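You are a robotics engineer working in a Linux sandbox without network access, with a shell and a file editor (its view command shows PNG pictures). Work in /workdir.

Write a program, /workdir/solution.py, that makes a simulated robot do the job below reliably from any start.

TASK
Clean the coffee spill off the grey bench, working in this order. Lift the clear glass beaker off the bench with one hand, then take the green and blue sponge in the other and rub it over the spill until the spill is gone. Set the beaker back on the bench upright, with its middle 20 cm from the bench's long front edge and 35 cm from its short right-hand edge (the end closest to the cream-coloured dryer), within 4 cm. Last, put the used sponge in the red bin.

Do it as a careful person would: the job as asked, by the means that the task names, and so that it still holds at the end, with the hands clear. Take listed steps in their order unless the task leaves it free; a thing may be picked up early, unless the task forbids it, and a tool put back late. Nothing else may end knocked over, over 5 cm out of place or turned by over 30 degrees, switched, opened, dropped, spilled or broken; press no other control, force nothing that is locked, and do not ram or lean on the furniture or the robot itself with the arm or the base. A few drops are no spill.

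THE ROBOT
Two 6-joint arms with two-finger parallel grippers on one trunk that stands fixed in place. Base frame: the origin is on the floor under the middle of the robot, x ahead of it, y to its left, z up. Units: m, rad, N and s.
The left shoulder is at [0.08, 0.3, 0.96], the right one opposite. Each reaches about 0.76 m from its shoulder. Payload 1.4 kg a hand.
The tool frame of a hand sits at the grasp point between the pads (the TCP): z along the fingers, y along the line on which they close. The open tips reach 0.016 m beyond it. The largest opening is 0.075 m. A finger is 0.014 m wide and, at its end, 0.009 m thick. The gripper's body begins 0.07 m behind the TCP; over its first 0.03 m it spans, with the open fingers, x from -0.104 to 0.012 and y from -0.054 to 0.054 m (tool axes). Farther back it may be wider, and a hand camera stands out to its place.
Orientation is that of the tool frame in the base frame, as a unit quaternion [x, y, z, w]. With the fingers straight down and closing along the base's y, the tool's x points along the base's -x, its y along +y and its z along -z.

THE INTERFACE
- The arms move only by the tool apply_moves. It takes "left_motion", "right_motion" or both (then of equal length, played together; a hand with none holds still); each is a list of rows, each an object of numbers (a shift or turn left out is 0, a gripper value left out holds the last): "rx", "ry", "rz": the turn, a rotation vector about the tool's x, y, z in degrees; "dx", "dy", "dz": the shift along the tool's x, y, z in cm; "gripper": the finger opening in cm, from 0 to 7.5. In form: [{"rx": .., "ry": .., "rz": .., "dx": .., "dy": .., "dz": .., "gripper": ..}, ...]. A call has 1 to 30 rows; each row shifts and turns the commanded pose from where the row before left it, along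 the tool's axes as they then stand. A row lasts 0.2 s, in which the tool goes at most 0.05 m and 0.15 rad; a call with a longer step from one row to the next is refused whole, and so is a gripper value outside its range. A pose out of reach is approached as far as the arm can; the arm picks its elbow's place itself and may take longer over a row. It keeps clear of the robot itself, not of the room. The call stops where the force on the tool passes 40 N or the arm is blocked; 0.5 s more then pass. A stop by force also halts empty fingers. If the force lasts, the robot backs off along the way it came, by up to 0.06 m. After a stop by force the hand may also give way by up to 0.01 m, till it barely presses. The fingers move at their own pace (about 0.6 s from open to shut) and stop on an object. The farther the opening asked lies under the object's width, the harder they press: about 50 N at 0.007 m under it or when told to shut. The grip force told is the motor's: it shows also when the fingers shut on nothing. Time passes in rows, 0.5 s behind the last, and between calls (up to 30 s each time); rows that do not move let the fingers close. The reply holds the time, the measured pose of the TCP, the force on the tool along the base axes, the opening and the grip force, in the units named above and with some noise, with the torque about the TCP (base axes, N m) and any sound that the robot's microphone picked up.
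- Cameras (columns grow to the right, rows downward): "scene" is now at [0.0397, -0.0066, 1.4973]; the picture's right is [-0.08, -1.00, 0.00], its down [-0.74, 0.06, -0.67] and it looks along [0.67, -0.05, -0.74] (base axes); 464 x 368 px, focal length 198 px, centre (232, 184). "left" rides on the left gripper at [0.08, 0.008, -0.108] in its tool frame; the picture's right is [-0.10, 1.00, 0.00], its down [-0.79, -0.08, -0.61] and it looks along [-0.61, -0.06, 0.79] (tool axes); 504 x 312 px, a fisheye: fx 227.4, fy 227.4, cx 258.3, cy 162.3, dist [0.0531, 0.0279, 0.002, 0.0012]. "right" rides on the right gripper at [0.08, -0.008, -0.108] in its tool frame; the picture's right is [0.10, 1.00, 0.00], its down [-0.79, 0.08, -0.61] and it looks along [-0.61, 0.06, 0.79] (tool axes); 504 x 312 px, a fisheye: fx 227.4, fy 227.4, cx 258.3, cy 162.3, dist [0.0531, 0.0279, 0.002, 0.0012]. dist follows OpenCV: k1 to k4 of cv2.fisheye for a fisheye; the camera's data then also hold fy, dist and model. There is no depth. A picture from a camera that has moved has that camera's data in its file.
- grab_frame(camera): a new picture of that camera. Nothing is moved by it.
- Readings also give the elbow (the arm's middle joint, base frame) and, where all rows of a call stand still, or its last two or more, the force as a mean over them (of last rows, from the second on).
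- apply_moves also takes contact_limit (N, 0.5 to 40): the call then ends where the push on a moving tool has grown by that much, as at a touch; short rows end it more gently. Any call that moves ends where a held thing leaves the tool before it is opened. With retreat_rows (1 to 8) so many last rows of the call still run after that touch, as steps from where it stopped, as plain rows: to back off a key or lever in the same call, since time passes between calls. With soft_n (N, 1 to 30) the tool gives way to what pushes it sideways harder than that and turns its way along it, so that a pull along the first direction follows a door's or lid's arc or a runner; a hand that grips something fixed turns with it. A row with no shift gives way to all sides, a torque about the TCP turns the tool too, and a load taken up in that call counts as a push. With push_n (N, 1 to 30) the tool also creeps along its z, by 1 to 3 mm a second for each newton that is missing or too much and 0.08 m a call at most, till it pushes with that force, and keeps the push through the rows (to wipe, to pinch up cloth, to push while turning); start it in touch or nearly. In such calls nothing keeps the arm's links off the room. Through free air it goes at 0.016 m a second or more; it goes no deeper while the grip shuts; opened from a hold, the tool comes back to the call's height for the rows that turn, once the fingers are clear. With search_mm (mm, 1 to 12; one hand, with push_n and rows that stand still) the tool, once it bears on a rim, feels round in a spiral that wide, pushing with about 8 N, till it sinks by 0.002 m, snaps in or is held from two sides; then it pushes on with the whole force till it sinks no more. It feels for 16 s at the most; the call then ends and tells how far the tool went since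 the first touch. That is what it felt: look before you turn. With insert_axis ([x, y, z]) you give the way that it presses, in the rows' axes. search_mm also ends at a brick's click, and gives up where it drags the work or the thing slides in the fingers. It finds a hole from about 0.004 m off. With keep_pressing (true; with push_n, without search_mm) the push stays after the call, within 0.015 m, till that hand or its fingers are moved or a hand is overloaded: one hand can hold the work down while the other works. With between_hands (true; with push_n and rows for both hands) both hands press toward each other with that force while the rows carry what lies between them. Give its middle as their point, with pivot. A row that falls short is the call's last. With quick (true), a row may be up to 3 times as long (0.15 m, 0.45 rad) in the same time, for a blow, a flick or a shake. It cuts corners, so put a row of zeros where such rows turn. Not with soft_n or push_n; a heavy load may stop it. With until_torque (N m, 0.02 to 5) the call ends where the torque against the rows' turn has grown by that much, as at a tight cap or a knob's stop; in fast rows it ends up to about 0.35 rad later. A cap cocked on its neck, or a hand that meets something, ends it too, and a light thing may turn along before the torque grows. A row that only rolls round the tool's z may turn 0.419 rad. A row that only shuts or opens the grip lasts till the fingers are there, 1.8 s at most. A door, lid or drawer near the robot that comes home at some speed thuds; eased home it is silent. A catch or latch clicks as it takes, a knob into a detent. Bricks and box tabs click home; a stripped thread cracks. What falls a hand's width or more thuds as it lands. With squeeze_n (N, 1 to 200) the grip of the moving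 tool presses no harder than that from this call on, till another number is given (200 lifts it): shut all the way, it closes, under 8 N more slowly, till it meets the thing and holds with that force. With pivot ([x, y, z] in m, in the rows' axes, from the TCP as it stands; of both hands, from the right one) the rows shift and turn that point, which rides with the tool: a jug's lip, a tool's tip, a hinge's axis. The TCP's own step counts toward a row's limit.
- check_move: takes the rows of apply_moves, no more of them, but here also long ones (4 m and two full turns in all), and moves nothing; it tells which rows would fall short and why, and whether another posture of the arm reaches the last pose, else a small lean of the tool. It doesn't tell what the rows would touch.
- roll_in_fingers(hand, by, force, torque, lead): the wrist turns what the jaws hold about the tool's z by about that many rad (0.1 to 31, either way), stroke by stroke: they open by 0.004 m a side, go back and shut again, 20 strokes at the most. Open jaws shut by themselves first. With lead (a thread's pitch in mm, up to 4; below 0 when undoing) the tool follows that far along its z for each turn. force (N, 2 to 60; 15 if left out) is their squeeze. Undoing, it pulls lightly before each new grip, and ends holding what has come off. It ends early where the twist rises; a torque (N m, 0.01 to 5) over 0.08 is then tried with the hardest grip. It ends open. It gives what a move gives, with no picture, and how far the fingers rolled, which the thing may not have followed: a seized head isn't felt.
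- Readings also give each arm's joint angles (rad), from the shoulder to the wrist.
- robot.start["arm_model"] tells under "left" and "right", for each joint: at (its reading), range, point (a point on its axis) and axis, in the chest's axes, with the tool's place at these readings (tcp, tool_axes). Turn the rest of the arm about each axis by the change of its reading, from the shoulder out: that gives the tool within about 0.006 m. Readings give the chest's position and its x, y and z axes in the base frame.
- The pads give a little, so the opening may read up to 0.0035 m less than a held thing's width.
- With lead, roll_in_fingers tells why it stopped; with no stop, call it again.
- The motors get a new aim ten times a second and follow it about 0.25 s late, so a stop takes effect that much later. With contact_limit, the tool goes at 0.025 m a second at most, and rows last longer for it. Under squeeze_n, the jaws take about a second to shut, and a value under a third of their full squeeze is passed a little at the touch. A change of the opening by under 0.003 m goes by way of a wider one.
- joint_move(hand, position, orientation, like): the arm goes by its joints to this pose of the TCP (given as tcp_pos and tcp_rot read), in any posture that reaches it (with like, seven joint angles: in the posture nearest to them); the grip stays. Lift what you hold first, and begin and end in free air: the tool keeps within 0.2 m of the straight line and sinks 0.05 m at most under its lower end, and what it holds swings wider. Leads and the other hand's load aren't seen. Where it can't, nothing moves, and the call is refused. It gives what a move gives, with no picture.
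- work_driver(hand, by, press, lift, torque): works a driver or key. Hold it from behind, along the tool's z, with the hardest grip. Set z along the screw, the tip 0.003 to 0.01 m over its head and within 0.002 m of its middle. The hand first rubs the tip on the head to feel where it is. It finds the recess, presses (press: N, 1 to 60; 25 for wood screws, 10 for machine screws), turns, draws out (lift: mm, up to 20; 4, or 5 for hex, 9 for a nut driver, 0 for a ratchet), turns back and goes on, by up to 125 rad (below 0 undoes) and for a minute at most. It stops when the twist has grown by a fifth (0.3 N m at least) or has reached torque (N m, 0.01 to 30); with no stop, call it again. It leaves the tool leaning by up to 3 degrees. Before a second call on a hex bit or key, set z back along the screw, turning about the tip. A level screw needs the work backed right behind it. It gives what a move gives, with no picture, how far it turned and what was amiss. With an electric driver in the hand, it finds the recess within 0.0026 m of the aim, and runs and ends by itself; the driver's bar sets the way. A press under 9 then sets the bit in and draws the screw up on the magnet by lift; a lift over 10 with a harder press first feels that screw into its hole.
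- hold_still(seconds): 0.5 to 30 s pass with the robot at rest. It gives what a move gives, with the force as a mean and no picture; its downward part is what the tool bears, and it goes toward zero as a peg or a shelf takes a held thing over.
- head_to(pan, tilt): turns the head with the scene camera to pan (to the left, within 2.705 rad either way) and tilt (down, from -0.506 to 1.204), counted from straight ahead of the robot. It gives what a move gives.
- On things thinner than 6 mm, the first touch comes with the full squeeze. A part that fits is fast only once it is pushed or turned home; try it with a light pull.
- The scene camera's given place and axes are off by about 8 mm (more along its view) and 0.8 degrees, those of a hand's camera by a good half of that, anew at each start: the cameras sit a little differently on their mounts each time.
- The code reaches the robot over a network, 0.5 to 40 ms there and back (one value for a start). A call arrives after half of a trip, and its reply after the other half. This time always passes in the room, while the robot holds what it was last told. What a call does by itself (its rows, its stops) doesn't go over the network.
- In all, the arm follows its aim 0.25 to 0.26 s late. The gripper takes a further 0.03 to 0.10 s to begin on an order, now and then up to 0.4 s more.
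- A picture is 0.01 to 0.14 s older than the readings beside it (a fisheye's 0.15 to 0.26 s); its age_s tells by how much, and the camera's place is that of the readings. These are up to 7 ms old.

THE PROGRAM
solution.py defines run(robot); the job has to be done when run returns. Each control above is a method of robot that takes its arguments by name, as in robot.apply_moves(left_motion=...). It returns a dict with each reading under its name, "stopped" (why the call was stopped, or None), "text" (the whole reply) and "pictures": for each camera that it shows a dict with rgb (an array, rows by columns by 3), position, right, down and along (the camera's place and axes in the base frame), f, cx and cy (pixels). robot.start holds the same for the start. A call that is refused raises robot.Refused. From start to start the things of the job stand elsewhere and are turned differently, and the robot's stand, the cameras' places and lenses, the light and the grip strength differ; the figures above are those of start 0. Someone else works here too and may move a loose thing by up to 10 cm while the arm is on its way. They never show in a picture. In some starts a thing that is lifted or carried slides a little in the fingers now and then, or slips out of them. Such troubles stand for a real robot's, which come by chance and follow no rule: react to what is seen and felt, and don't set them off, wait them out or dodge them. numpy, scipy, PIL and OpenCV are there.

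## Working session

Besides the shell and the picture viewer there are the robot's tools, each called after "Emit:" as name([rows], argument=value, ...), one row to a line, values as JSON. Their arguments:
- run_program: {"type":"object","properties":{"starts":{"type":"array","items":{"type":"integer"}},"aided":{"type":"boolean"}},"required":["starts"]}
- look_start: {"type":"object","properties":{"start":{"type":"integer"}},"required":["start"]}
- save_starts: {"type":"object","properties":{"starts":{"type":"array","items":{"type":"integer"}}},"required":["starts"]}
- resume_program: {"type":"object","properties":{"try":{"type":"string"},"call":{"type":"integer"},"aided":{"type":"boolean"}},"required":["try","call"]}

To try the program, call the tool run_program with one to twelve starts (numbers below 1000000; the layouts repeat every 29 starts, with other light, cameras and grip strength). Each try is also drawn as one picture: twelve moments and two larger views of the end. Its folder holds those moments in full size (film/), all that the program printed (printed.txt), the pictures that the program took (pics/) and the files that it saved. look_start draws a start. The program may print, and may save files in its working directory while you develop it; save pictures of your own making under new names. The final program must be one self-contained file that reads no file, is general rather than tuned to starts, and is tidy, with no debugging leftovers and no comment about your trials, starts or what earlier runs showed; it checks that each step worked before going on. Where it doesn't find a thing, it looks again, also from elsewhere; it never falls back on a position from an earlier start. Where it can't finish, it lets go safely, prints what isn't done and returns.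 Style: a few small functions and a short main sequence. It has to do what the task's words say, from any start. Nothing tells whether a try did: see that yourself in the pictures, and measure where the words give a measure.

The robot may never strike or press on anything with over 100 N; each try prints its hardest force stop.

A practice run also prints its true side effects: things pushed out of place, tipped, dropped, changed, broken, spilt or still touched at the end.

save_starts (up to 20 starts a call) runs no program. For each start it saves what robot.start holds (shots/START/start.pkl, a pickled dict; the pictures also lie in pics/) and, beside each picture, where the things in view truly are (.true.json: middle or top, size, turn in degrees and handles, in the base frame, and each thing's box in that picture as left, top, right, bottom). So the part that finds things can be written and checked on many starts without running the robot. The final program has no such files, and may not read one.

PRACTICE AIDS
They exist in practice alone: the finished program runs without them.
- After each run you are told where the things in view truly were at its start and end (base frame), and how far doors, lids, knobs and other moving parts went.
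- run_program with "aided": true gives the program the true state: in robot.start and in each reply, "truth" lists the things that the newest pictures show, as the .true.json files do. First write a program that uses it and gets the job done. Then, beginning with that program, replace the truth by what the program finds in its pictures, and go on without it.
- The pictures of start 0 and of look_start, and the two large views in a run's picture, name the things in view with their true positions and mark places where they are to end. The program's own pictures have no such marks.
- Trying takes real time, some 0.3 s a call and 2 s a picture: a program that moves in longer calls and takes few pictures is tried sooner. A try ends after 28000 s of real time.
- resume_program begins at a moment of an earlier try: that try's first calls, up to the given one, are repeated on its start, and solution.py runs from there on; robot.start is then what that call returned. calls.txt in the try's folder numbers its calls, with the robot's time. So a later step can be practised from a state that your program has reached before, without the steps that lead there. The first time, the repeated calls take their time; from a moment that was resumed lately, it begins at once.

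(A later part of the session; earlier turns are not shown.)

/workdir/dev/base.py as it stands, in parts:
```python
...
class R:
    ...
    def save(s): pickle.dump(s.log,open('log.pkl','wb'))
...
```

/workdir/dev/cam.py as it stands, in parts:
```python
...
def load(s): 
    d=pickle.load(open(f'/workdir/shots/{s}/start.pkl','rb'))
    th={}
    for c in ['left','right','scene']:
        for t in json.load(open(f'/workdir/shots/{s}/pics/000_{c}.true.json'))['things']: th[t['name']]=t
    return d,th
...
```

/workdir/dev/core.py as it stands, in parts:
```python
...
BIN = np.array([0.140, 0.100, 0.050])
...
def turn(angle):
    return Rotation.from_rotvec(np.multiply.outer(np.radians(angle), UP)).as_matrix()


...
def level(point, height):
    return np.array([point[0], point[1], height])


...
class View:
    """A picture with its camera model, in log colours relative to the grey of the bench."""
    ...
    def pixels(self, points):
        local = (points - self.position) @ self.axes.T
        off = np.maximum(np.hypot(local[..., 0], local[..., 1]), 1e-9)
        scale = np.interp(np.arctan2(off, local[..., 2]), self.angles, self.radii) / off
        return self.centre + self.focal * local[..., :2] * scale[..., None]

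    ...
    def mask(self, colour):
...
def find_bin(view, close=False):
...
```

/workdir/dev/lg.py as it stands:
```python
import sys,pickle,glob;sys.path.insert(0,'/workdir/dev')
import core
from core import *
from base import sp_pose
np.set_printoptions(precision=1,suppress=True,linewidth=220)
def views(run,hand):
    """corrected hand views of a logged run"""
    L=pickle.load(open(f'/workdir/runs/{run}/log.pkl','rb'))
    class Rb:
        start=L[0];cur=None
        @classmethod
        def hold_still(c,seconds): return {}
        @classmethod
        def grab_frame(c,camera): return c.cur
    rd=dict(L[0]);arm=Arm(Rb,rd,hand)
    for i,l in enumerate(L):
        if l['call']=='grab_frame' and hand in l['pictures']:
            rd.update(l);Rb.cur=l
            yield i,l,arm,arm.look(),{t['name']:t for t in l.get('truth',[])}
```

```bash
cd /workdir && for s in 11 17 1 19; do echo "=== $s"; grep -n -E "bin_sponge|find_bin|plan_drop|TRUE reject|find_lean" runs/013_start$s/printed.txt | tail -n +8 | cut -c1-210 | head -40; done; ls runs/013_start11/pics
```

```text
=== 11
63:       find_lean [-3.1 -2.7 -0.9]
74:       find_lean [-4.  -3.8 -1.1]
88: 58 bin_sponge>search>views grab_frame {'camera': 'scene'}
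89:       find_bin [ 0.7539  0.2039  0.8    78.0708]
90:       find_bin [ 0.7539  0.2039  0.8    78.0708]
92:       plan_drop [0.7497 0.2054 0.9031] az 24 tilt 60.0 roll -75
93: 59 t114.8 bin_sponge>close_in>go l n14 tcp [0.6864 0.2121 0.9431] err [-4. -1. -0.] w 0.0501 g 3.9 F [-5.6, 1.7, -0.4] 
94: 61 bin_sponge>close_in>look grab_frame {'camera': 'left'}
96:       find_lean [-2.3 -5.1 -1.4]
97:       find_bin None
98:bin_sponge: the left hand's camera does not show what it went for
103: 67 bin_sponge>search>views grab_frame {'camera': 'scene'}
105:       find_bin [ 0.754   0.204   0.8    78.0712]
106:       find_bin [ 0.754   0.204   0.8    78.0712]
108:       plan_drop [0.7498 0.2054 0.9031] az 24 tilt 60.0 roll -75
109: 68 t131.9 bin_sponge>close_in>go l n14 tcp [0.6876 0.2131 0.9422] err [-3. -0. -1.] w 0.0501 g 3.8 F [-7.8, 1.7, -1.4] 
110: 70 bin_sponge>close_in>look grab_frame {'camera': 'left'}
112:       find_lean [-2.3 -5.1 -1.4]
113:       find_bin None
114:bin_sponge: the left hand's camera does not show what it went for
119: 76 bin_sponge>search>views grab_frame {'camera': 'scene'}
121:       find_bin [ 0.754   0.204   0.8    78.0712]
122:       find_bin [ 0.754   0.204   0.8    78.0712]
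124:       plan_drop [0.7498 0.2054 0.9031] az 24 tilt 60.0 roll -75
125: 77 t149.1 bin_sponge>close_in>go l n14 tcp [0.6876 0.2115 0.9432] err [-3. -2.  0.] w 0.0501 g 3.2 F [-6.2, 2.2, -1.6] 
126: 79 bin_sponge>close_in>look grab_frame {'camera': 'left'}
128:       find_lean [-2.3 -5.1 -1.4]
129:       find_bin None
130:bin_sponge: the left hand's camera does not show what it went for
135: 85 bin_sponge>search>views grab_frame {'camera': 'scene'}
137:       find_bin [ 0.754   0.204   0.8    78.0712]
138:       find_bin [ 0.754   0.204   0.8    78.0712]
140:       plan_drop [0.7498 0.2054 0.9031] az 24 tilt 60.0 roll -75
141: 86 t166.2 bin_sponge>close_in>go l n14 tcp [0.6868 0.211  0.9434] err [-4. -3.  0.] w 0.0501 g 3.7 F [-5.4, 2.0, 0.6] 
142: 88 bin_sponge>close_in>look grab_frame {'camera': 'left'}
144:       find_lean [-2.3 -5.4 -1.4]
145:       find_bin None
146:bin_sponge: the left hand's camera does not show what it went for
151: 94 bin_sponge>search>views grab_frame {'camera': 'scene'}
153:       find_bin [ 0.7539  0.2039  0.8    78.0708]
=== 17
64:       find_lean [ 2.3  3.  -0.9]
74:       find_lean [ 2.6  3.  -1.4]
98:       find_lean [-0.5 -2.   3.2]
120:       find_lean [-0.4 -2.   3.2]
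126:       find_lean [-1.2 -2.   2.6]
132:       find_lean [-0.8 -1.   2.3]
162:       find_lean [-0.6 -2.   3.2]
165:118 bin_sponge>search>views grab_frame {'camera': 'scene'}
166:       find_bin [ 0.8022  0.2672  0.8    79.5314]
167:       find_bin [ 0.8022  0.2672  0.8    79.5314]
169:       plan_drop [0.7954 0.246  0.9024] az 27 tilt 70.0 roll -60
170:119 t205.7 bin_sponge>close_in>go l n14 tcp [0.7343 0.253  0.9458] err [-1.  3.  3.] w 0.0498 g 4.0 F [-7.7, 1.1, -1.2] 
171:121 bin_sponge>close_in>look grab_frame {'camera': 'left'}
173:       find_lean [ 2.7  4.3 -1.1]
174:       find_bin [ 0.7923  0.2519  0.8193 78.7386]
175:       plan_drop [0.7805 0.2389 0.9004] az 26 tilt 60.0 roll -67
176:122 t209.5 bin_sponge>close_in>go l n6 tcp [0.7787 0.2364 0.9285] err [-2. -3.  3.] w 0.0498 g 3.9 F [-18.6, 2.9, -0.9] 
178:125 bin_sponge>close_in>look grab_frame {'camera': 'left'}
180:       find_lean [ 2.5  4.  -1.4]
181:       find_bin None
182:bin_sponge: the left hand's camera does not show what it went for
187:131 bin_sponge>search>views grab_frame {'camera': 'scene'}
189:       find_bin [ 0.8022  0.2671  0.8    79.4032]
190:       find_bin [ 0.8022  0.2671  0.8    79.4032]
192:       plan_drop [0.7961 0.2458 0.8996] az 27 tilt 65.0 roll -67
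193:132 t227.6 bin_sponge>close_in>go l n14 tcp [0.7326 0.2515 0.9431] err [-4.  1.  3.] w 0.0498 g 4.1 F [-4.7, 1.8, -0.6] 
194:134 bin_sponge>close_in>look grab_frame {'camera': 'left'}
196:       find_lean [ 2.4  4.6 -0.9]
197:       find_bin [ 0.79    0.2486  0.8204 78.2712]
198:       plan_drop [0.7784 0.2344 0.8986] az 33 tilt 65.0 roll -53
199:135 t231.3 bin_sponge>close_in>go l n6 tcp [0.7801 0.2377 0.9365] err [ 2.  3. 13.] w 0.0498 g 4.1 F [-16.9, 3.9, 0.0] 
202:bin_sponge: something is in the way of the left hand
204:bin_sponge: stopped in row 2 (left hand): the force on the tool passed its limit at 40 N (the readings are from after the stop); the commanded pose is now the measured one
209:145 bin_sponge>search>views grab_frame {'camera': 'scene'}
211:        TRUE reject bin [0.796, 0.255, 0.825] 168.0 0
212:       find_bin [ 0.8041  0.2676  0.8    80.7821]
213:       find_bin [ 0.8041  0.2676  0.8    80.7821]
215:       plan_drop [0.798  0.2462 0.8996] az 27 tilt 65.0 roll -67
216:146 t252.8 bin_sponge>close_in>go l n14 tcp [0.7386 0.2501 0.9604] err [ 0. -0. 21.] w 0.0451 g 4.7 F [-7.0, 1.2, 0.0] 
217:148 bin_sponge>close_in>look grab_frame {'camera': 'left'}
=== 1
62:       find_lean [-1.6 -2.7  0.9]
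72:       find_lean [-1.6 -2.6  0.6]
86: 57 bin_sponge>search>views grab_frame {'camera': 'scene'}
87:       find_bin [ 0.5224  0.2481  0.8    59.4178]
88:       find_bin [ 0.5224  0.2481  0.8    59.4178]
90:       plan_drop [0.5108 0.2556 0.8731] az 56 tilt 30.0 roll -0
91: 58 t114.4 bin_sponge>close_in>go l n10 tcp [0.4509 0.2595 0.9147] err [-0. -2.  2.] w 0.0483 g 4.9 F [-5.7, 2.2, -0.5] 
92: 60 bin_sponge>close_in>look grab_frame {'camera': 'left'}
94:       find_lean [-0.4 -3.4 -0. ]
95:       find_bin [ 0.5221  0.2522  0.7939 58.4488]
96:       plan_drop [0.5135 0.2417 0.872 ] az 62 tilt 30.0 roll 0
97: 61 t118.0 bin_sponge>close_in>go l n5 tcp [0.5133 0.2423 0.899 ] err [-0.  1.  2.] w 0.0483 g 5.0 F [-6.2, 3.3, -0.8] 
98: 63 bin_sponge>close_in>look grab_frame {'camera': 'left'}
100:       find_lean [-0.2 -3.4  0.9]
101:       find_bin None
102:bin_sponge: the left hand's camera does not show what it went for
107: 69 bin_sponge>search>views grab_frame {'camera': 'scene'}
109:       find_bin [ 0.5226  0.2479  0.8    59.7006]
110:       find_bin [ 0.5226  0.2479  0.8    59.7006]
112:       plan_drop [0.5123 0.2542 0.8731] az 63 tilt 30.0 roll -0
113: 70 t133.8 bin_sponge>close_in>go l n10 tcp [0.4569 0.2599 0.9159] err [ 4. -0.  3.] w 0.0483 g 4.7 F [-1.6, 1.2, 0.6] 
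114: 72 bin_sponge>close_in>look grab_frame {'camera': 'left'}
116:       find_lean [-0.4 -3.4  0.6]
117:       find_bin [ 0.5214  0.2524  0.7944 59.2905]
118:       plan_drop [0.5128 0.2419 0.8725] az 62 tilt 30.0 roll -0
119: 73 t137.2 bin_sponge>close_in>go l n5 tcp [0.5158 0.2424 0.8991] err [3. 0. 2.] w 0.0483 g 4.3 F [-3.8, 1.8, -0.6] 
120: 75 bin_sponge>close_in>look grab_frame {'camera': 'left'}
122:       find_lean [-0.4 -3.6  0.9]
123:       find_bin None
124:bin_sponge: the left hand's camera does not show what it went for
129: 81 bin_sponge>search>views grab_frame {'camera': 'scene'}
131:       find_bin [ 0.5228  0.2483  0.8    59.8592]
132:       find_bin [ 0.5228  0.2483  0.8    59.8592]
134:       plan_drop [0.5125 0.2545 0.8731] az 63 tilt 30.0 roll -0
135: 82 t153.1 bin_sponge>close_in>go l n10 tcp [0.4547 0.2593 0.9136] err [ 2. -1.  0.] w 0.0483 g 4.8 F [-4.0, 1.4, -0.8] 
136: 84 bin_sponge>close_in>look grab_frame {'camera': 'left'}
138:       find_lean [-0.4 -3.1  0.6]
139:       find_bin [ 0.5196  0.2532  0.7953 59.7998]
140:       plan_drop [0.511  0.2427 0.8734] az 62 tilt 30.0 roll 0
141: 85 t156.5 bin_sponge>close_in>go l n5 tcp [0.5136 0.2432 0.8994] err [3. 1. 1.] w 0.0483 g 4.4 F [-4.0, 1.2, -0.6] 
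=== 19
65:       find_lean [ 3.8  0.5 -2.3]
76:       find_lean [ 2.6 -0.7 -2. ]
87:       find_lean [ 2.6 -0.7 -1.7]
101: 67 bin_sponge>search>views grab_frame {'camera': 'scene'}
102:       find_bin [ 0.6728  0.2745  0.8    96.6023]
103:       find_bin [ 0.6728  0.2745  0.8    96.6023]
105:       plan_drop [0.6764 0.2771 0.8927] az -41 tilt 35.0 roll 53
106: 68 t129.5 bin_sponge>close_in>go l n18 tcp [0.6136 0.2836 0.9344] err [-3.  4.  2.] w 0.0505 g 4.2 F [-5.1, -0.3, -1.0] 
107: 70 bin_sponge>close_in>look grab_frame {'camera': 'left'}
109:       find_lean [ 1.5  2.  -2.3]
110:       find_bin None
111:bin_sponge: the left hand's camera does not show what it went for
116: 76 bin_sponge>search>views grab_frame {'camera': 'scene'}
118:       find_bin [ 0.6728  0.2745  0.8    96.619 ]
119:       find_bin [ 0.6728  0.2745  0.8    96.619 ]
121:       plan_drop [0.6764 0.2771 0.8927] az -41 tilt 35.0 roll 53
122: 77 t148.4 bin_sponge>close_in>go l n18 tcp [0.6127 0.283  0.935 ] err [-4.  4.  2.] w 0.0505 g 4.4 F [-4.6, -0.4, -1.3] 
123: 79 bin_sponge>close_in>look grab_frame {'camera': 'left'}
125:       find_lean [ 1.5  2.  -2.3]
126:       find_bin None
127:bin_sponge: the left hand's camera does not show what it went for
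132: 85 bin_sponge>search>views grab_frame {'camera': 'scene'}
134:       find_bin [ 0.6728  0.2745  0.8    96.6108]
135:       find_bin [ 0.6728  0.2745  0.8    96.6108]
137:       plan_drop [0.6764 0.2771 0.8927] az -41 tilt 35.0 roll 53
138: 86 t167.6 bin_sponge>close_in>go l n18 tcp [0.6154 0.2847 0.9344] err [-1.  5.  2.] w 0.0505 g 4.2 F [-4.3, 0.2, -0.7] 
139: 88 bin_sponge>close_in>look grab_frame {'camera': 'left'}
141:       find_lean [ 1.5  2.  -2.3]
142:       find_bin None
143:bin_sponge: the left hand's camera does not show what it went for
148: 94 bin_sponge>search>views grab_frame {'camera': 'scene'}
150:       find_bin [ 0.6728  0.2745  0.8    96.6196]
151:       find_bin [ 0.6728  0.2745  0.8    96.6196]
153:       plan_drop [0.6764 0.2771 0.8927] az -41 tilt 35.0 roll 53
154: 95 t186.8 bin_sponge>close_in>go l n18 tcp [0.6126 0.2818 0.9343] err [-4.  2.  2.] w 0.0505 g 3.7 F [-4.8, 0.4, -0.1] 
155: 97 bin_sponge>close_in>look grab_frame {'camera': 'left'}
157:       find_lean [ 1.5  2.  -2.3]
158:       find_bin None
159:bin_sponge: the left hand's camera does not show what it went for
164:103 bin_sponge>search>views grab_frame {'camera': 'scene'}
000_left.json
000_left.png
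000_right.json
000_right.png
000_scene.json
000_scene.png
007_scene.json
007_scene.png
008_scene.json
008_scene.png
011_right.json
011_right.png
015_right.json
015_right.png
022_scene.json
022_scene.png
026_left.json
026_left.png
030_left.json
030_left.png
038_left.json
038_left.png
049_left.json
049_left.png
060_left.json
060_left.png
072_scene.json
072_scene.png
073_scene.json
073_scene.png
076_left.json
076_left.png
084_scene.json
084_scene.png
087_left.json
087_left.png
095_scene.json
095_scene.png
098_left.json
098_left.png
106_scene.json
106_scene.png
109_left.json
109_left.png
116_scene.json
116_scene.png
119_left.json
119_left.png
```

```bash
cd /workdir/dev && cat > t20.py <<'EOF'
from lg import *
from PIL import Image, ImageDraw
core_best=core.best_fit
last=[]
def bf(f,l): last[:]=f;return core_best(f,1e9)
core.best_fit=bf
tiles=[]
for run in sys.argv[2:]:
    n=0
    for i,l,arm,v,th in views(run,'left'):
        w=l.get('where',['']*3)
        if w[0]!='bin_sponge' or n>=2: continue
        n+=1
        t=th.get('reject bin')
        p=find_bin(v,True)
        print(run,i,[(round(e,2),(q[:3]-level(t['centre'],.8))*1000,round((q[3]-t['yaw'])%180-90,1)) for e,q in last] if t else last)
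        im=Image.fromarray(l['pictures']['left']['rgb']);d=ImageDraw.Draw(im)
        if t:
            for z in (0,0.05):
                c=np.array([[1,1,0],[1,-1,0],[-1,-1,0],[-1,1,0],[1,1,0]])*BIN/2
                pts=np.concatenate([np.linspace(a,b,10) for a,b in zip(c,c[1:])])@turn(t['yaw']+90).T+level(t['centre'],.8+z)
                d.line([tuple(x) for x in v.pixels(pts)],fill=(255,255,0))
        d.text((3,3),f'{run} {i}',fill=(255,0,255))
        m=v.mask('red')
        a=np.array(im);a[m&~ndimage.binary_erosion(m)]=(0,255,255)
        tiles.append(a)
while len(tiles)%3:tiles.append(tiles[0]*0)
Image.fromarray(np.vstack([np.hstack(tiles[k:k+3]) for k in range(0,len(tiles),3)])).save('/workdir/v/'+sys.argv[1])
EOF
python3 t20.py binviews.png 013_start11 013_start17 013_start1 013_start19 013_start7 013_start16
```

```text
013_start11 61 [(inf, array([ 14.5,   4.6, -22.6]), np.float64(-1.6))]
013_start11 70 [(inf, array([ 13.8,   3.9, -22.2]), np.float64(-2.4))]
013_start17 121 [(np.float64(0.45), array([-2.7, -3.1, 19.3]), np.float64(1.7))]
013_start17 125 [(inf, array([ 10.3, -45.2,  56.9]), np.float64(89.8))]
013_start1 60 [(np.float64(0.62), array([ 4.1,  3.2, -6.1]), np.float64(-0.6))]
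013_start1 63 [(inf, array([ 1.9, -0.4,  0. ]), np.float64(-0.0))]
013_start19 70 [(inf, array([-0.9, -4.3,  0.7]), np.float64(1.4))]
013_start19 79 [(inf, array([-0.1, -4.5,  0.9]), np.float64(1.2))]
013_start7 63 [(np.float64(3.56), array([ 7.2, -2.5, -1.8]), np.float64(4.6))]
013_start7 72 [(np.float64(0.57), array([ 4.1, -4.1, -0.7]), np.float64(0.5))]
013_start16 60 [(np.float64(0.43), array([ 4.8, -3.1,  0.6]), np.float64(0.9))]
013_start16 63 [(np.float64(0.63), array([ 2.6, -4.4,  0.8]), np.float64(-0.8))]
```

View /workdir/v/binviews.png

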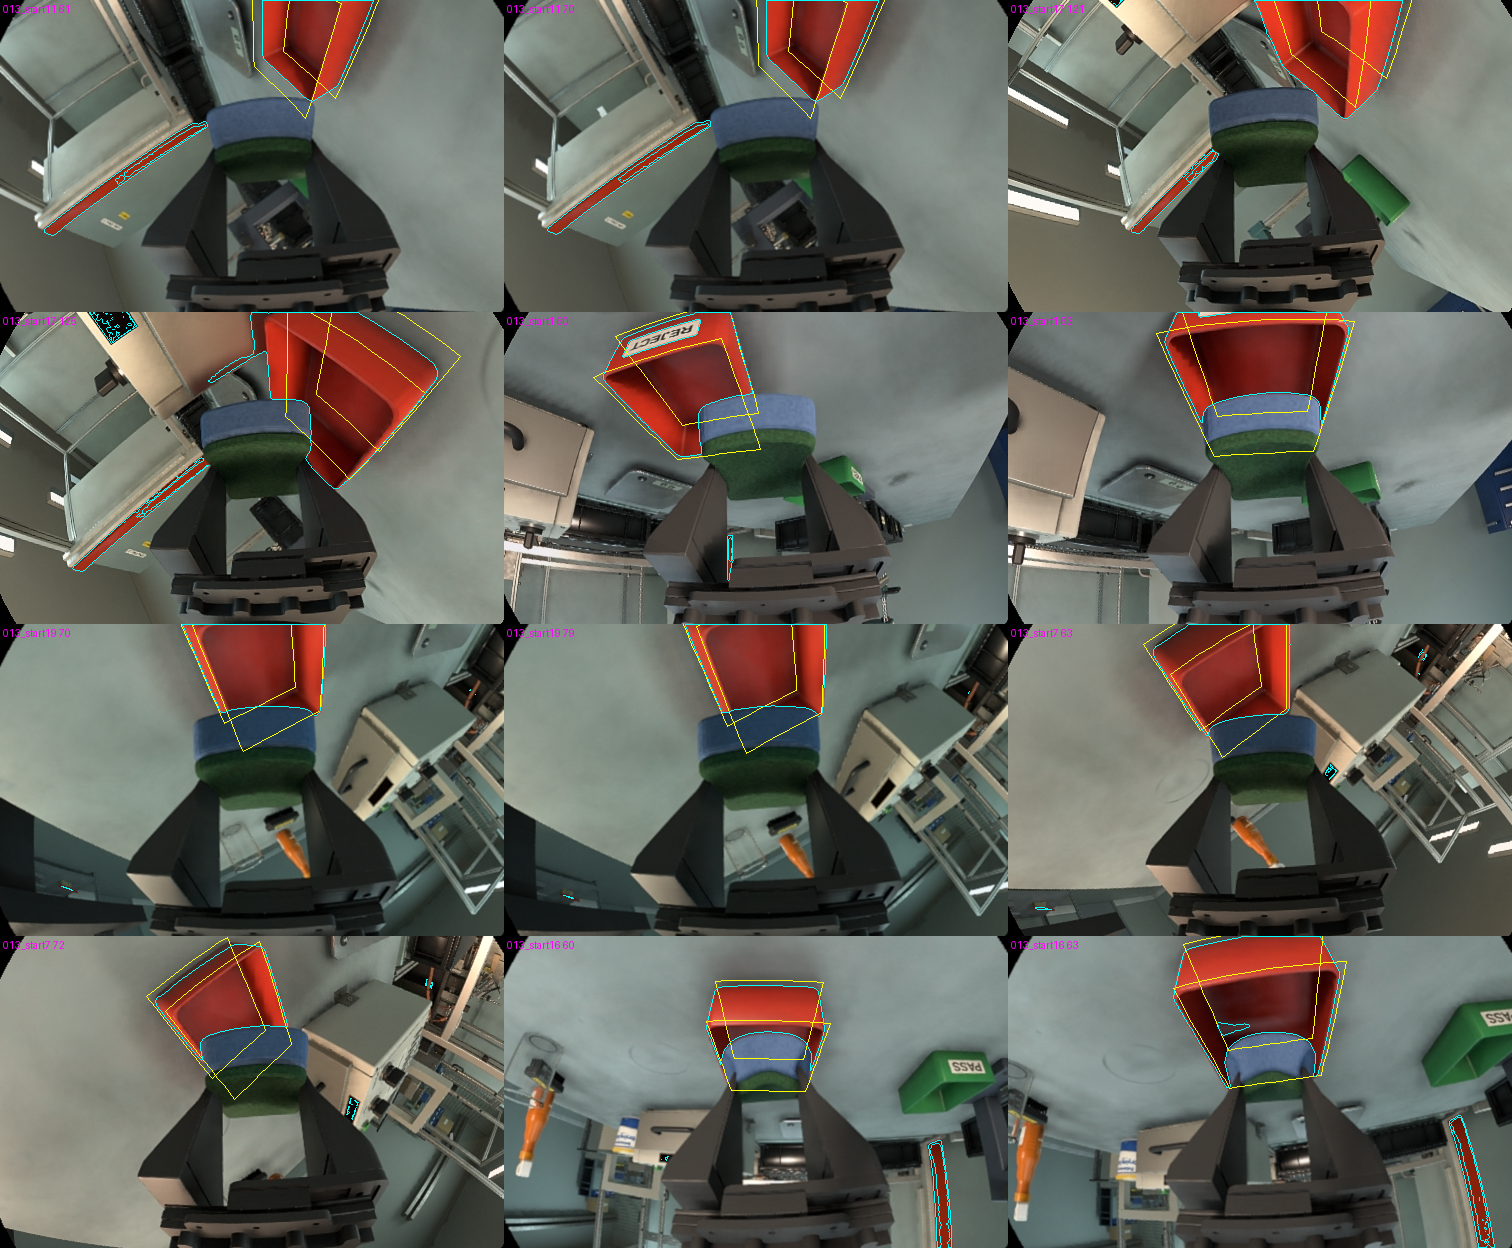

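```bash
cd /workdir && cut -c1-230 runs/013_start17/printed.txt | sed -n 1,225p
```

```text
  1 run>persist>survey head_to {'pan': 0, 'tilt': 0.9}
  2 t  2.9 park>rise>go l n5 tcp [0.398  0.2988 0.944 ] err [-1. -0. -6.] w 0.0748 g 0.1 F [1.4, -0.8, -2.6] 
  3 t  5.4 survey>park>go l n10 tcp [0.2    0.5803 0.9841] err [0. 0. 4.] w 0.0748 g 0.0 F [-1.5, -3.0, -1.5] 
  4 t  6.9 park>rise>go r n5 tcp [ 0.3938 -0.3007  0.946 ] err [-3. -1. -4.] w 0.0749 g 0.0 F [-0.3, -0.5, -2.4] 
  5 t  9.5 survey>park>go r n10 tcp [ 0.2011 -0.58    0.9815] err [1. 0. 2.] w 0.0749 g 0.1 F [-0.6, 3.6, -2.1] 
  6 survey>search>views grab_frame {'camera': 'scene'}
        TRUE lab beaker [0.542, -0.227, 0.847] -64.0 0
        TRUE sponge [0.438, 0.287, 0.816] None None
        TRUE reject bin [0.795, 0.255, 0.825] 167.0 0
       find_layout (array([0.5674, 0.0695, 0.8   ]), array([0.0456, 0.0913, 0.    ]), array([0.5854, 0.0075, 0.8   ]))
       find_bin [ 0.8025  0.2676  0.8    78.5663]
       find_bottle [ 0.7689 -0.2394  0.8     0.    ]
  7 lift_beaker>search>views grab_frame {'camera': 'scene'}
       find_beaker [ 0.544 -0.222  0.8    0.   ]
       plan_pinch [ 0.5355 -0.1884  0.879 ] az -1 tilt 40.0 roll -0
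  8 t 15.4 lift_beaker>close_in>go r n18 tcp [ 0.5009 -0.2228  0.9446] err [-3. -1.  0.] w 0.0749 g 0.0 F [-4.6, -1.3, -1.9] 
 10 lift_beaker>close_in>look grab_frame {'camera': 'right'}
       find_lean [-1.4 -1.4  2.6]
       find_beaker [ 0.538 -0.229  0.8    0.   ]
       plan_pinch [ 0.5242 -0.1972  0.879 ] az 8 tilt 42.5 roll -0
 11 t 18.6 lift_beaker>close_in>go r n3 tcp [ 0.5131 -0.1992  0.9306] err [ 1. -0.  7.] w 0.0396 g 0.2 F [1.0, 0.2, 2.5] 
 12 t 19.5 close_in>settle>go r n2 tcp [ 0.5125 -0.1994  0.9244] err [ 1. -1.  7.] w 0.0396 g 0.2 F [0.6, 0.0, 1.4] 
 14 lift_beaker>close_in>look grab_frame {'camera': 'right'}
       find_lean [-1.4 -1.8  2.9]
       find_beaker [ 0.541 -0.229  0.798  0.   ]
 15 t 22.9 take>settle>go r n6 tcp [ 0.5315 -0.1956  0.8809] err [ 5.  1. 11.] w 0.0396 g 0.3 F [-0.4, 0.2, 2.1] 
 16 t 23.9 take>settle>go r n2 tcp [ 0.5284 -0.1975  0.8751] err [6. 1. 9.] w 0.0396 g 0.1 F [0.4, 0.9, 2.0] 
 17 t 29.8 lift_beaker>take>set_jaws r n3 tcp [ 0.5296 -0.1989  0.8755] err [ 8. -1.  9.] w 0.0139 g 21.1 F [1.2, 0.2, 2.6] 
 18 t 31.8 wipe>lift_beaker>go r n7 tcp [ 0.5172 -0.199   0.923 ] err [ -5.  -1. -13.] w 0.0136 g 20.7 F [0.4, 0.0, -4.0] 
 19 t 32.9 wipe>carry>go r n3 tcp [ 0.5012 -0.1734  0.9281] err [-1. -0. -7.] w 0.0135 g 21.3 F [3.9, 0.3, -0.4] 
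 20 take_sponge>search>views grab_frame {'camera': 'scene'}
        TRUE lab beaker [0.501, -0.202, 0.899] -77.0 2 ('held', array([ -0., -29., -29.]), 'read-true', array([13., -1., -1.]))
       find_sponge [  0.4403   0.3005   0.8    132.6544]
       plan_sponge_grip [0.4301 0.3116 0.827 ] az -47 tilt 30.0 roll 0
 21 t 38.3 take_sponge>close_in>go l n20 tcp [0.4274 0.3194 0.8952] err [2. 3. 5.] w 0.0748 g 0.1 F [-0.7, 0.5, 0.8] 
 23 take_sponge>close_in>look grab_frame {'camera': 'left'}
        TRUE lab beaker [0.5, -0.202, 0.898] -77.0 2 ('held', array([ -1., -28., -30.]), 'read-true', array([13., -1., -1.]))
       find_lean [-0.9  3.2 -1.4]
       find_sponge [  0.4364   0.2912   0.8073 133.0346]
       plan_sponge_grip [0.4261 0.3021 0.8343] az -47 tilt 30.0 roll 0
 24 t 41.0 take_sponge>close_in>go l n3 tcp [0.4277 0.3045 0.8644] err [2. 2. 0.] w 0.0748 g 0.1 F [-1.7, 1.0, 0.3] 
 26 take_sponge>close_in>look grab_frame {'camera': 'left'}
       find_lean [-0.4  3.5 -1.7]
       find_sponge [  0.4361   0.2889   0.8073 132.0613]
 27 t 44.0 take>settle>go l n4 tcp [0.4259 0.299  0.8388] err [2. 1. 5.] w 0.0748 g 0.0 F [0.0, 1.2, 1.2] 
 28 t 44.9 take>settle>go l n2 tcp [0.4258 0.2996 0.8346] err [2. 1. 5.] w 0.0748 g 0.0 F [-0.2, -0.4, 1.9] 
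 29 t 47.5 take_sponge>take>set_jaws l n3 tcp [0.4262 0.2998 0.8347] err [2. 1. 5.] w 0.0533 g 3.9 F [-0.4, 0.8, 2.6] 
 30 t 49.4 wipe>take_sponge>go l n7 tcp [0.4215 0.2996 0.904 ] err [-3.  1. -6.] w 0.0499 g 4.3 F [0.1, -0.6, -1.9] 
 31 t 52.1 wipe>view_spill>go l n11 tcp [0.5202 0.0913 0.9068] err [-2.  1.  2.] w 0.0499 g 3.3 F [-5.0, 3.5, -0.4] 
 33 wipe>view_spill>look grab_frame {'camera': 'left'}
        TRUE lab beaker [0.5, -0.202, 0.898] -77.0 3 ('held', array([ -0., -29., -29.]), 'read-true', array([13., -1., -1.]))
        TRUE sponge [0.543, 0.093, 0.884] None None ('held', array([ 23.,   2., -23.]), 'read-true', array([-7., -9., 16.]))
       find_lean [2.5 2.8 0. ]
       find_stains 1435 [0.5934 0.0415] [0.084 0.108]
 34 t 55.5 wipe>rub>go l n8 tcp [0.5651 0.061  0.8563] err [ 3.  0. 10.] w 0.0499 g 4.1 F [-0.3, 0.5, 1.4] 
 35 t 60.9 wipe>rub>go l n24 tcp [0.559  0.0167 0.8355] err [22.  9. 22.] w 0.0501 g 5.0 F [2.1, 2.2, 3.2] 
 36 t 66.6 wipe>rub>go l n26 tcp [0.6289 0.0814 0.8364] err [  8. -16.  23.] w 0.0501 g 4.8 F [-15.2, 3.3, 3.0] 
 37 t 71.4 wipe>rub>go l n21 tcp [0.6189 0.0578 0.8353] err [23. 13. 22.] w 0.0501 g 4.5 F [3.3, 2.0, 3.9] 
 38 t 72.9 wipe>rub>go l n5 tcp [0.599  0.0476 0.8872] err [3. 3. 4.] w 0.0499 g 4.2 F [-7.8, 3.7, -1.8] 
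 39 t 74.9 wipe>view_spill>go l n7 tcp [0.5497 0.0653 0.8968] err [ 1.  2. -8.] w 0.0499 g 3.4 F [4.6, -2.5, 0.0] 
 41 wipe>view_spill>look grab_frame {'camera': 'left'}
        TRUE lab beaker [0.498, -0.202, 0.897] -77.0 3 ('held', array([ -1., -28., -30.]), 'read-true', array([14., -1., -1.]))
        TRUE sponge [0.571, 0.066, 0.872] None None ('held', array([ 21.,   1., -25.]), 'read-true', array([-6., -8., 17.]))
       find_lean [ 2.3  3.  -0.9]
       find_stains 11 [0.5394 0.0305] [0.004 0.006]
 42 t 78.0 wipe>rub>go l n7 tcp [0.5297 0.0372 0.8542] err [ 3. -1.  7.] w 0.0499 g 4.2 F [-0.1, 0.1, 1.0] 
 43 t 82.0 wipe>rub>go l n17 tcp [0.5296 0.0159 0.8361] err [20.  8. 23.] w 0.0503 g 4.8 F [0.9, 2.0, 4.7] 
 44 t 85.7 wipe>rub>go l n16 tcp [0.5492 0.0508 0.8354] err [  5. -18.  22.] w 0.0503 g 4.8 F [-4.9, -0.4, 3.4] 
 45 t 89.1 wipe>rub>go l n14 tcp [0.5448 0.0383 0.8355] err [18. -0. 22.] w 0.0503 g 4.8 F [2.2, 1.0, 4.1] 
 46 t 90.6 wipe>rub>go l n5 tcp [0.527  0.0437 0.8711] err [  0.   5. -12.] w 0.0498 g 3.6 F [-0.6, 0.6, -2.5] 
 47 t 92.0 wipe>view_spill>go l n4 tcp [0.5461 0.0639 0.8979] err [-2.  1. -7.] w 0.0498 g 3.8 F [4.4, -3.2, -0.7] 
 49 wipe>view_spill>look grab_frame {'camera': 'left'}
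        TRUE sponge [0.567, 0.063, 0.873] None None ('held', array([ 21.,  -1., -25.]), 'read-true', array([-6., -7., 17.]))
       find_lean [ 2.6  3.  -1.4]
       find_stains 0  
 50 t 97.9 clear_left_hand>carry>go l n21 tcp [0.5096 0.4549 0.9115] err [-2. -1.  2.] w 0.0498 g 4.2 F [-5.5, -2.6, -1.1] 
 51 t100.7 set_beaker>carry>go r n11 tcp [0.5877 0.0019 0.9358] err [-3. -3.  0.] w 0.0133 g 21.0 F [-7.2, -4.5, -3.3] 
 52 t102.0 set_beaker>put_down>go r n4 tcp [0.5891 0.0036 0.8986] err [-2. -1.  3.] w 0.0133 g 20.4 F [1.3, 0.5, 1.4] 
 53 t103.0 set_beaker>put_down>go r n2 tcp [0.5897 0.0035 0.8938] err [-3. -2. -2.] w 0.0133 g 20.5 F [-7.1, -4.0, -2.3] 
 54 t105.4 set_beaker>put_down>go r n7 tcp [0.5983 0.0074 0.8796] err [ 5.  2. 16.] w 0.0128 g 23.3 F [4.1, 2.9, 3.9] 
 55 t106.8 put_down>release>set_jaws r n3 tcp [0.5975 0.0071 0.8783] err [ 4.  2. 15.] w 0.0398 g 0.0 F [1.5, 0.8, 2.0] 
 56 t108.7 set_beaker>put_down>go r n7 tcp [0.5949 0.004  0.9603] err [ 2. -1.  7.] w 0.0398 g 0.0 F [4.4, 3.4, 2.1] 
 57 t113.0 set_beaker>park>go r n19 tcp [ 0.2003 -0.578   0.9786] err [ 0.  2. -1.] w 0.0751 g 0.0 F [-0.4, 3.7, -1.8] 
 58 set_beaker>search>views grab_frame {'camera': 'scene'}
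        TRUE lab beaker [0.607, -0.017, 0.847] -63.0 0
        TRUE sponge [0.526, 0.455, 0.888] None None ('held', array([ 16.,  -0., -24.]), 'read-true', array([-2.,  5., 12.]))
       find_beaker None
 59 set_beaker>search>views head_to {'pan': -0.3, 'tilt': 0.9}
 60 set_beaker>search>views grab_frame {'camera': 'scene'}
 61 set_beaker>search>views head_to {'pan': 0, 'tilt': 0.9}
       find_beaker None
 62 set_beaker>search>views head_to {'pan': 0.3, 'tilt': 0.9}
 63 set_beaker>search>views grab_frame {'camera': 'scene'}
 64 set_beaker>search>views head_to {'pan': 0, 'tilt': 0.9}
       find_beaker None
 65 t122.5 search>views>go r n14 tcp [ 0.4186 -0.1498  1.0407] err [-1.  0.  1.] w 0.0751 g 0.1 F [-4.6, -1.3, -3.7] 
 67 search>views>look grab_frame {'camera': 'right'}
       find_lean [-0.5 -2.   3.2]
 68 t127.2 views>park>go r n14 tcp [ 0.2015 -0.5782  0.978 ] err [ 2.  2. -2.] w 0.0751 g 0.1 F [-0.5, 1.7, -1.5] 
       find_beaker [ 0.606 -0.024  0.8    0.   ]
set_beaker: the beaker stands off its mark
 70 t131.2 persist>back_off>go l n2 tcp [0.5091 0.4547 0.9117] err [-2. -1. -0.] w 0.0498 g 4.2 F [-3.3, -1.5, -1.3] 
 71 t134.0 back_off>release>set_jaws r n3 tcp [ 0.2014 -0.5795  0.9771] err [ 1.  0. -3.] w 0.0398 g 0.1 F [0.0, 1.6, -1.1] 
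 72 t135.3 back_off>park>go r n2 tcp [ 0.2014 -0.5795  0.9771] err [ 1.  0. -3.] w 0.0748 g 0.0 F [0.1, 1.3, -0.8] 
 73 t136.3 clear_left_hand>carry>go l n2 tcp [0.5093 0.4549 0.9117] err [-2. -1.  2.] w 0.0498 g 4.2 F [-2.8, -1.4, 0.2] 
 74 t137.2 clear_left_hand>carry>go l n2 tcp [0.5093 0.4549 0.9117] err [-2. -1.  2.] w 0.0498 g 4.0 F [-2.7, -1.0, -0.3] 
 75 lift_beaker>search>views grab_frame {'camera': 'scene'}
        TRUE sponge [0.525, 0.455, 0.887] None None ('held', array([ 16.,   0., -25.]), 'read-true', array([-2.,  4., 13.]))
       find_beaker None
 76 lift_beaker>search>views head_to {'pan': -0.3, 'tilt': 0.9}
 77 lift_beaker>search>views grab_frame {'camera': 'scene'}
 78 lift_beaker>search>views head_to {'pan': 0, 'tilt': 0.9}
       find_beaker None
 79 lift_beaker>search>views head_to {'pan': 0.3, 'tilt': 0.9}
 80 lift_beaker>search>views grab_frame {'camera': 'scene'}
 81 lift_beaker>search>views head_to {'pan': 0, 'tilt': 0.9}
       find_beaker None
 82 t146.8 search>views>go r n14 tcp [ 0.4188 -0.1452  1.0412] err [-1.  5.  1.] w 0.0748 g 0.1 F [-2.7, -1.6, -2.2] 
 84 search>views>look grab_frame {'camera': 'right'}
       find_lean [-0.4 -2.   3.2]
 85 t151.6 views>park>go r n14 tcp [ 0.1991 -0.5762  0.9798] err [-1.  4. -0.] w 0.0748 g 0.0 F [-1.8, 2.0, -1.3] 
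       find_beaker [ 0.608 -0.024  0.8    0.   ]
       plan_pinch [ 0.5913 -0.0058  0.879 ] az 26 tilt 42.5 roll 0
 86 t157.3 lift_beaker>close_in>go r n24 tcp [ 0.5723 -0.0508  0.9443] err [-2.  0.  2.] w 0.0748 g 0.0 F [-5.9, -2.8, -1.4] 
 88 lift_beaker>close_in>look grab_frame {'camera': 'right'}
       find_lean [-1.2 -2.   2.6]
       find_beaker [ 0.603 -0.025  0.802  0.   ]
       plan_pinch [0.5798 0.0008 0.881 ] az 27 tilt 42.5 roll 0
 89 t161.4 lift_beaker>close_in>go r n4 tcp [ 0.5697 -0.0044  0.9313] err [1. 0. 5.] w 0.0398 g 0.1 F [6.9, 4.1, 1.7] 
 90 t162.3 close_in>settle>go r n2 tcp [ 0.5684 -0.0051  0.9231] err [-0. -0.  2.] w 0.0398 g 0.1 F [1.6, 1.1, 1.3] 
 92 lift_beaker>close_in>look grab_frame {'camera': 'right'}
       find_lean [-0.8 -1.   2.3]
       find_beaker [ 0.605 -0.021  0.8    0.   ]
 93 t165.7 take>settle>go r n5 tcp [0.5816 0.0041 0.8853] err [-0. -1.  9.] w 0.0398 g 0.0 F [-4.8, -3.4, -0.1] 
 94 t166.7 take>settle>go r n2 tcp [0.5839 0.0059 0.8823] err [ 2.  0. 12.] w 0.0398 g 0.1 F [0.1, -0.7, 0.9] 
 95 t167.6 take>settle>go r n2 tcp [0.5839 0.0068 0.878 ] err [ 4.  2. 11.] w 0.0398 g 0.0 F [3.9, 0.9, 2.0] 
 96 t168.6 take>settle>go r n2 tcp [0.5799 0.0045 0.8699] err [2. 2. 2.] w 0.0398 g 0.1 F [4.3, 2.8, -0.4] 
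 97 t170.9 lift_beaker>take>set_jaws r n3 tcp [0.5774 0.0032 0.8683] err [-1.  0.  0.] w 0.0175 g 21.7 F [-3.1, -2.2, -0.1] 
 98 t172.9 set_beaker>lift_beaker>go r n7 tcp [0.5729 0.0013 0.9192] err [ -5.  -1. -19.] w 0.0174 g 20.3 F [0.0, 0.0, -2.9] 
 99 t174.0 set_beaker>carry>go r n3 tcp [0.5572 0.0219 0.9134] err [ -6.  -1. -15.] w 0.0174 g 20.4 F [5.6, 3.8, -0.8] 
100 t175.3 set_beaker>put_down>go r n4 tcp [0.5572 0.0221 0.8833] err [-6. -0. -5.] w 0.0173 g 21.0 F [3.7, 2.2, -0.5] 
101 t176.3 set_beaker>put_down>go r n2 tcp [0.5609 0.0226 0.888 ] err [-7. -0. -0.] w 0.0173 g 19.9 F [-5.2, -3.1, -1.8] 
102 t178.2 set_beaker>put_down>go r n7 tcp [0.5672 0.0267 0.8685] err [-1.  4. 12.] w 0.0172 g 22.3 F [-0.9, 0.3, 2.8] 
103 t179.6 put_down>release>set_jaws r n3 tcp [0.5672 0.0271 0.8686] err [-1.  4. 12.] w 0.0403 g 0.1 F [-1.5, -0.7, 2.0] 
104 t181.5 set_beaker>put_down>go r n7 tcp [0.5649 0.0256 0.9337] err [ -3.   3. -13.] w 0.0403 g 0.0 F [-0.6, -0.6, -1.9] 
105 t182.5 park>rise>go r n2 tcp [0.566  0.0264 0.9405] err [-2.  4. -9.] w 0.0403 g 0.1 F [-2.1, -0.2, -1.4] 
106 t186.8 set_beaker>park>go r n19 tcp [ 0.1997 -0.5791  0.9796] err [-0.  1. -0.] w 0.0751 g 0.1 F [-1.2, 3.9, -1.5] 
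107 set_beaker>search>views grab_frame {'camera': 'scene'}
        TRUE lab beaker [0.588, 0.009, 0.847] -53.0 0
       find_beaker None
108 set_beaker>search>views head_to {'pan': -0.3, 'tilt': 0.9}
109 set_beaker>search>views grab_frame {'camera': 'scene'}
        TRUE sponge [0.525, 0.456, 0.887] None None ('held', array([ 15.,   1., -24.]), 'read-true', array([-1.,  4., 13.]))
110 set_beaker>search>views head_to {'pan': 0, 'tilt': 0.9}
       find_beaker None
111 set_beaker>search>views head_to {'pan': 0.3, 'tilt': 0.9}
112 set_beaker>search>views grab_frame {'camera': 'scene'}
113 set_beaker>search>views head_to {'pan': 0, 'tilt': 0.9}
       find_beaker None
114 t196.4 search>views>go r n14 tcp [ 0.4179 -0.1519  1.0412] err [-2. -2.  1.] w 0.0751 g 0.1 F [-4.0, -1.8, -2.8] 
116 search>views>look grab_frame {'camera': 'right'}
       find_lean [-0.6 -2.   3.2]
117 t201.1 views>park>go r n14 tcp [ 0.2012 -0.5787  0.9799] err [ 1.  1. -0.] w 0.0751 g 0.1 F [-1.7, 3.3, -2.1] 
       find_beaker [0.588 0.    0.8   0.   ]
118 bin_sponge>search>views grab_frame {'camera': 'scene'}
       find_bin [ 0.8022  0.2672  0.8    79.5314]
       find_bin [ 0.8022  0.2672  0.8    79.5314]
       find_bottle [ 0.7693 -0.2389  0.8     0.    ]
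       plan_drop [0.7954 0.246  0.9024] az 27 tilt 70.0 roll -60
119 t205.7 bin_sponge>close_in>go l n14 tcp [0.7343 0.253  0.9458] err [-1.  3.  3.] w 0.0498 g 4.0 F [-7.7, 1.1, -1.2] 
121 bin_sponge>close_in>look grab_frame {'camera': 'left'}
        TRUE sponge [0.757, 0.273, 0.922] None None ('held', array([ 23.,  20., -24.]), 'read-true', array([-10.,  -7.,  21.]))
       find_lean [ 2.7  4.3 -1.1]
       find_bin [ 0.7923  0.2519  0.8193 78.7386]
       plan_drop [0.7805 0.2389 0.9004] az 26 tilt 60.0 roll -67
122 t209.5 bin_sponge>close_in>go l n6 tcp [0.7787 0.2364 0.9285] err [-2. -3.  3.] w 0.0498 g 3.9 F [-18.6, 2.9, -0.9] 
123 t210.5 close_in>settle>go l n2 tcp [0.7823 0.2398 0.9277] err [-0. -2.  5.] w 0.0498 g 4.3 F [-10.5, 2.0, -0.3] 
125 bin_sponge>close_in>look grab_frame {'camera': 'left'}
        TRUE sponge [0.797, 0.257, 0.899] None None ('held', array([ 15.,  17., -29.]), 'read-true', array([-3., -4., 23.]))
       find_lean [ 2.5  4.  -1.4]
       find_bin None
bin_sponge: the left hand's camera does not show what it went for
127 t215.3 persist>back_off>go l n2 tcp [0.7824 0.2403 0.9352] err [ 0. -1.  7.] w 0.0498 g 3.9 F [-10.8, 1.5, -0.1] 
128 t218.0 back_off>release>set_jaws r n3 tcp [ 0.2015 -0.5822  0.9802] err [ 2. -2.  0.] w 0.0401 g 0.0 F [-0.3, 1.6, -0.7] 
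129 t219.2 back_off>park>go r n2 tcp [ 0.2015 -0.5822  0.9802] err [ 2. -2.  0.] w 0.0751 g 0.0 F [-1.0, 1.2, -1.0] 
130 t223.5 clear_left_hand>carry>go l n19 tcp [0.5134 0.4554 0.9048] err [ 2. -0. -5.] w 0.0498 g 3.6 F [5.3, 1.3, -0.4] 
131 bin_sponge>search>views grab_frame {'camera': 'scene'}
        TRUE sponge [0.529, 0.455, 0.879] None None ('held', array([ 16.,  -0., -26.]), 'read-true', array([-2.,  5., 14.]))
       find_bin [ 0.8022  0.2671  0.8    79.4032]
       find_bin [ 0.8022  0.2671  0.8    79.4032]
       find_bottle [ 0.7693 -0.2389  0.8     0.    ]
       plan_drop [0.7961 0.2458 0.8996] az 27 tilt 65.0 roll -67
132 t227.6 bin_sponge>close_in>go l n14 tcp [0.7326 0.2515 0.9431] err [-4.  1.  3.] w 0.0498 g 4.1 F [-4.7, 1.8, -0.6] 
134 bin_sponge>close_in>look grab_frame {'camera': 'left'}
        TRUE sponge [0.753, 0.271, 0.916] None None ('held', array([ 20.,  20., -27.]), 'read-true', array([-8., -6., 22.]))
       find_lean [ 2.4  4.6 -0.9]
       find_bin [ 0.79    0.2486  0.8204 78.2712]
       plan_drop [0.7784 0.2344 0.8986] az 33 tilt 65.0 roll -53
135 t231.3 bin_sponge>close_in>go l n6 tcp [0.7801 0.2377 0.9365] err [ 2.  3. 13.] w 0.0498 g 4.1 F [-16.9, 3.9, 0.0] 
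136 t232.9 close_in>settle>go l n3 tcp [0.7757 0.2358 0.9034] err [-1.  5. -7.] w 0.0451 g 4.6 F [-4.6, 1.4, -2.1] 
137 t234.1 close_in>settle>go l n3 tcp [0.7834 0.2332 0.961 ] err [ 4.  4. 30.] w 0.0451 g 4.2 F [-1.0, 1.1, 1.4] 
bin_sponge: something is in the way of the left hand
139 t237.4 persist>back_off>go l n3 tcp [0.7703 0.2363 0.8906] err [ -9.   7. -23.] w 0.0451 g 5.2 F [14.3, -3.9, -2.3] stopped in row 2 (left hand): the force on the tool passed its limit at 40 N (the readings are from after the 
bin_sponge: stopped in row 2 (left hand): the force on the tool passed its limit at 40 N (the readings are from after the stop); the commanded pose is now the measured one
141 t240.8 persist>back_off>go l n2 tcp [0.7706 0.236  0.9058] err [ 0. -0.  8.] w 0.0451 g 5.3 F [-4.3, 0.9, -1.9] 
142 t243.4 back_off>release>set_jaws r n3 tcp [ 0.2016 -0.5825  0.9804] err [ 2. -3.  0.] w 0.0397 g 0.1 F [-0.4, 0.1, 0.0] 
143 t244.5 back_off>park>go r n2 tcp [ 0.2017 -0.5824  0.9804] err [ 2. -2.  0.] w 0.0752 g 0.0 F [0.1, -0.5, 0.3] 
144 t248.7 clear_left_hand>carry>go l n18 tcp [0.5191 0.4527 0.9148] err [ 8. -3.  5.] w 0.0451 g 4.4 F [7.1, 1.4, 1.0] 
145 bin_sponge>search>views grab_frame {'camera': 'scene'}
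        TRUE sponge [0.536, 0.452, 0.889] None None ('held', array([ 17.,  -1., -26.]), 'read-true', array([-3.,  5., 15.]))
        TRUE reject bin [0.796, 0.255, 0.825] 168.0 0
       find_bin [ 0.8041  0.2676  0.8    80.7821]
       find_bin [ 0.8041  0.2676  0.8    80.7821]
       find_bottle [ 0.7693 -0.2389  0.8     0.    ]
       plan_drop [0.798  0.2462 0.8996] az 27 tilt 65.0 roll -67
146 t252.8 bin_sponge>close_in>go l n14 tcp [0.7386 0.2501 0.9604] err [ 0. -0. 21.] w 0.0451 g 4.7 F [-7.0, 1.2, 0.0] 
148 bin_sponge>close_in>look grab_frame {'camera': 'left'}
        TRUE sponge [0.762, 0.27, 0.933] None None ('held', array([ 23.,  20., -27.]), 'read-true', array([-11.,  -7.,  23.]))
       find_lean [ 2.4  4.3 -0.9]
       find_bin [ 0.7909  0.2488  0.8212 78.3823]
       plan_drop [0.779  0.2359 0.9023] az 26 tilt 60.0 roll -67
149 t256.1 bin_sponge>close_in>go l n5 tcp [0.7769 0.2377 0.9437] err [-2.  2. 16.] w 0.0451 g 4.5 F [-4.6, 2.2, -1.7] 
150 t257.2 close_in>settle>go l n3 tcp [0.7822 0.2367 0.9407] err [ 1.  3. 30.] w 0.0451 g 4.7 F [2.1, 0.0, 1.6] 
151 t258.3 close_in>settle>go l n3 tcp [0.7767 0.2372 0.9033] err [-1.  4.  6.] w 0.0451 g 4.8 F [7.5, -0.2, -0.9] 
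152 t259.7 close_in>settle>go l n4 tcp [0.7807 0.2345 0.9434] err [ 0.  3. 22.] w 0.0451 g 4.4 F [-8.0, 1.1, -1.3] 
```

```bash
cd /workdir/dev && cat > t21.py <<'EOF'
from lg import *
from PIL import Image
L=pickle.load(open('/workdir/runs/013_start17/log.pkl','rb'))
np.set_printoptions(precision=3)
for i in list(range(119,142))+list(range(146,153)):
    l=L[i]
    if l['call']=='apply_moves' and 'left_motion' in l['args']: print(i,np.array(l['left_joint angles']),np.array(l['left_tcp_pos']),l['time'])
print(np.array(L[0]['arm_model']['left']['range']))
t=[]
for i in (6,58,60,63):
    p=L[i]['pictures']['scene'];v=View(p)
    u=v.pixels(np.array([.59,0,.82])).astype(int)
    t.append(cv2.resize(p['rgb'][u[1]-45:u[1]+45,u[0]-60:u[0]+60],None,fx=5,fy=5,interpolation=cv2.INTER_CUBIC))
Image.fromarray(np.vstack([np.hstack(t[:2]),np.hstack(t[2:])])).save('/workdir/v/s17.png')
EOF
python3 t21.py; ls; grep -h "" ../runs/013_start17/*.txt | grep -i -E "pass|goal|to end" | head
```

```text
119 [ 0.157  0.871  0.     1.293 -0.22   2.171  1.311] [0.734 0.253 0.946] 205.7
122 [0.15  1.176 0.    0.661 0.284 2.087 1.552] [0.779 0.236 0.928] 209.5
123 [0.143 1.194 0.    0.635 0.284 2.082 1.55 ] [0.782 0.24  0.928] 210.5
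127 [0.141 1.194 0.    0.607 0.309 2.082 1.55 ] [0.782 0.24  0.935] 215.3
130 [-0.339  0.466  0.     1.614  0.469  1.553  0.033] [0.513 0.455 0.905] 223.5
132 [ 0.148  0.867  0.     1.255 -0.079  2.129  1.515] [0.733 0.252 0.943] 227.6
135 [0.185 1.241 0.    0.531 0.3   2.251 1.356] [0.78  0.238 0.936] 231.3
136 [0.19  1.26  0.    0.59  0.267 2.257 1.353] [0.776 0.236 0.903] 232.9
137 [0.192 1.258 0.    0.429 0.346 2.258 1.353] [0.783 0.233 0.961] 234.1
139 [0.19  1.311 0.    0.485 0.391 2.257 1.353] [0.77  0.236 0.891] 237.4
141 [0.192 1.279 0.    0.504 0.384 2.257 1.353] [0.771 0.236 0.906] 240.8
146 [ 0.145  0.857  0.     1.257 -0.138  2.112  1.503] [0.739 0.25  0.96 ] 252.8
149 [0.147 1.127 0.    0.719 0.248 2.084 1.55 ] [0.777 0.238 0.944] 256.1
150 [0.147 1.157 0.    0.684 0.236 2.084 1.55 ] [0.782 0.237 0.941] 257.2
151 [0.147 1.173 0.    0.77  0.176 2.084 1.55 ] [0.777 0.237 0.903] 258.3
152 [0.15  1.152 0.    0.681 0.25  2.084 1.552] [0.781 0.234 0.943] 259.7
[[-2.583  3.019]
 [-1.536  2.059]
 [ 0.     0.   ]
 [ 0.035  3.054]
 [-1.536  1.536]
 [ 0.035  3.107]
 [-2.059  2.059]]
arm.py
base.py
cam.py
core.py
core_v1.py
core_v2.py
kin.py
lg.py
mk.sh
mont.py
probe1.py
probe2.py
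summ.py
t1.py
t10.py
t11.py
t12.py
t13.py
t14.py
t15.py
t16.py
t17.py
t18.py
t19.py
t2.py
t20.py
t21.py
t3.py
t4.py
t5.py
t6.py
t7.py
t8.py
t9.py
tail.py
vis.py
139 t237.4 persist>back_off>go l n3 tcp [0.7703 0.2363 0.8906] err [ -9.   7. -23.] w 0.0451 g 5.2 F [14.3, -3.9, -2.3] stopped in row 2 (left hand): the force on the tool passed its limit at 40 N (the readings are from after the stop); the commanded pose is now the measured one
bin_sponge: stopped in row 2 (left hand): the force on the tool passed its limit at 40 N (the readings are from after the stop); the commanded pose is now the measured one
```

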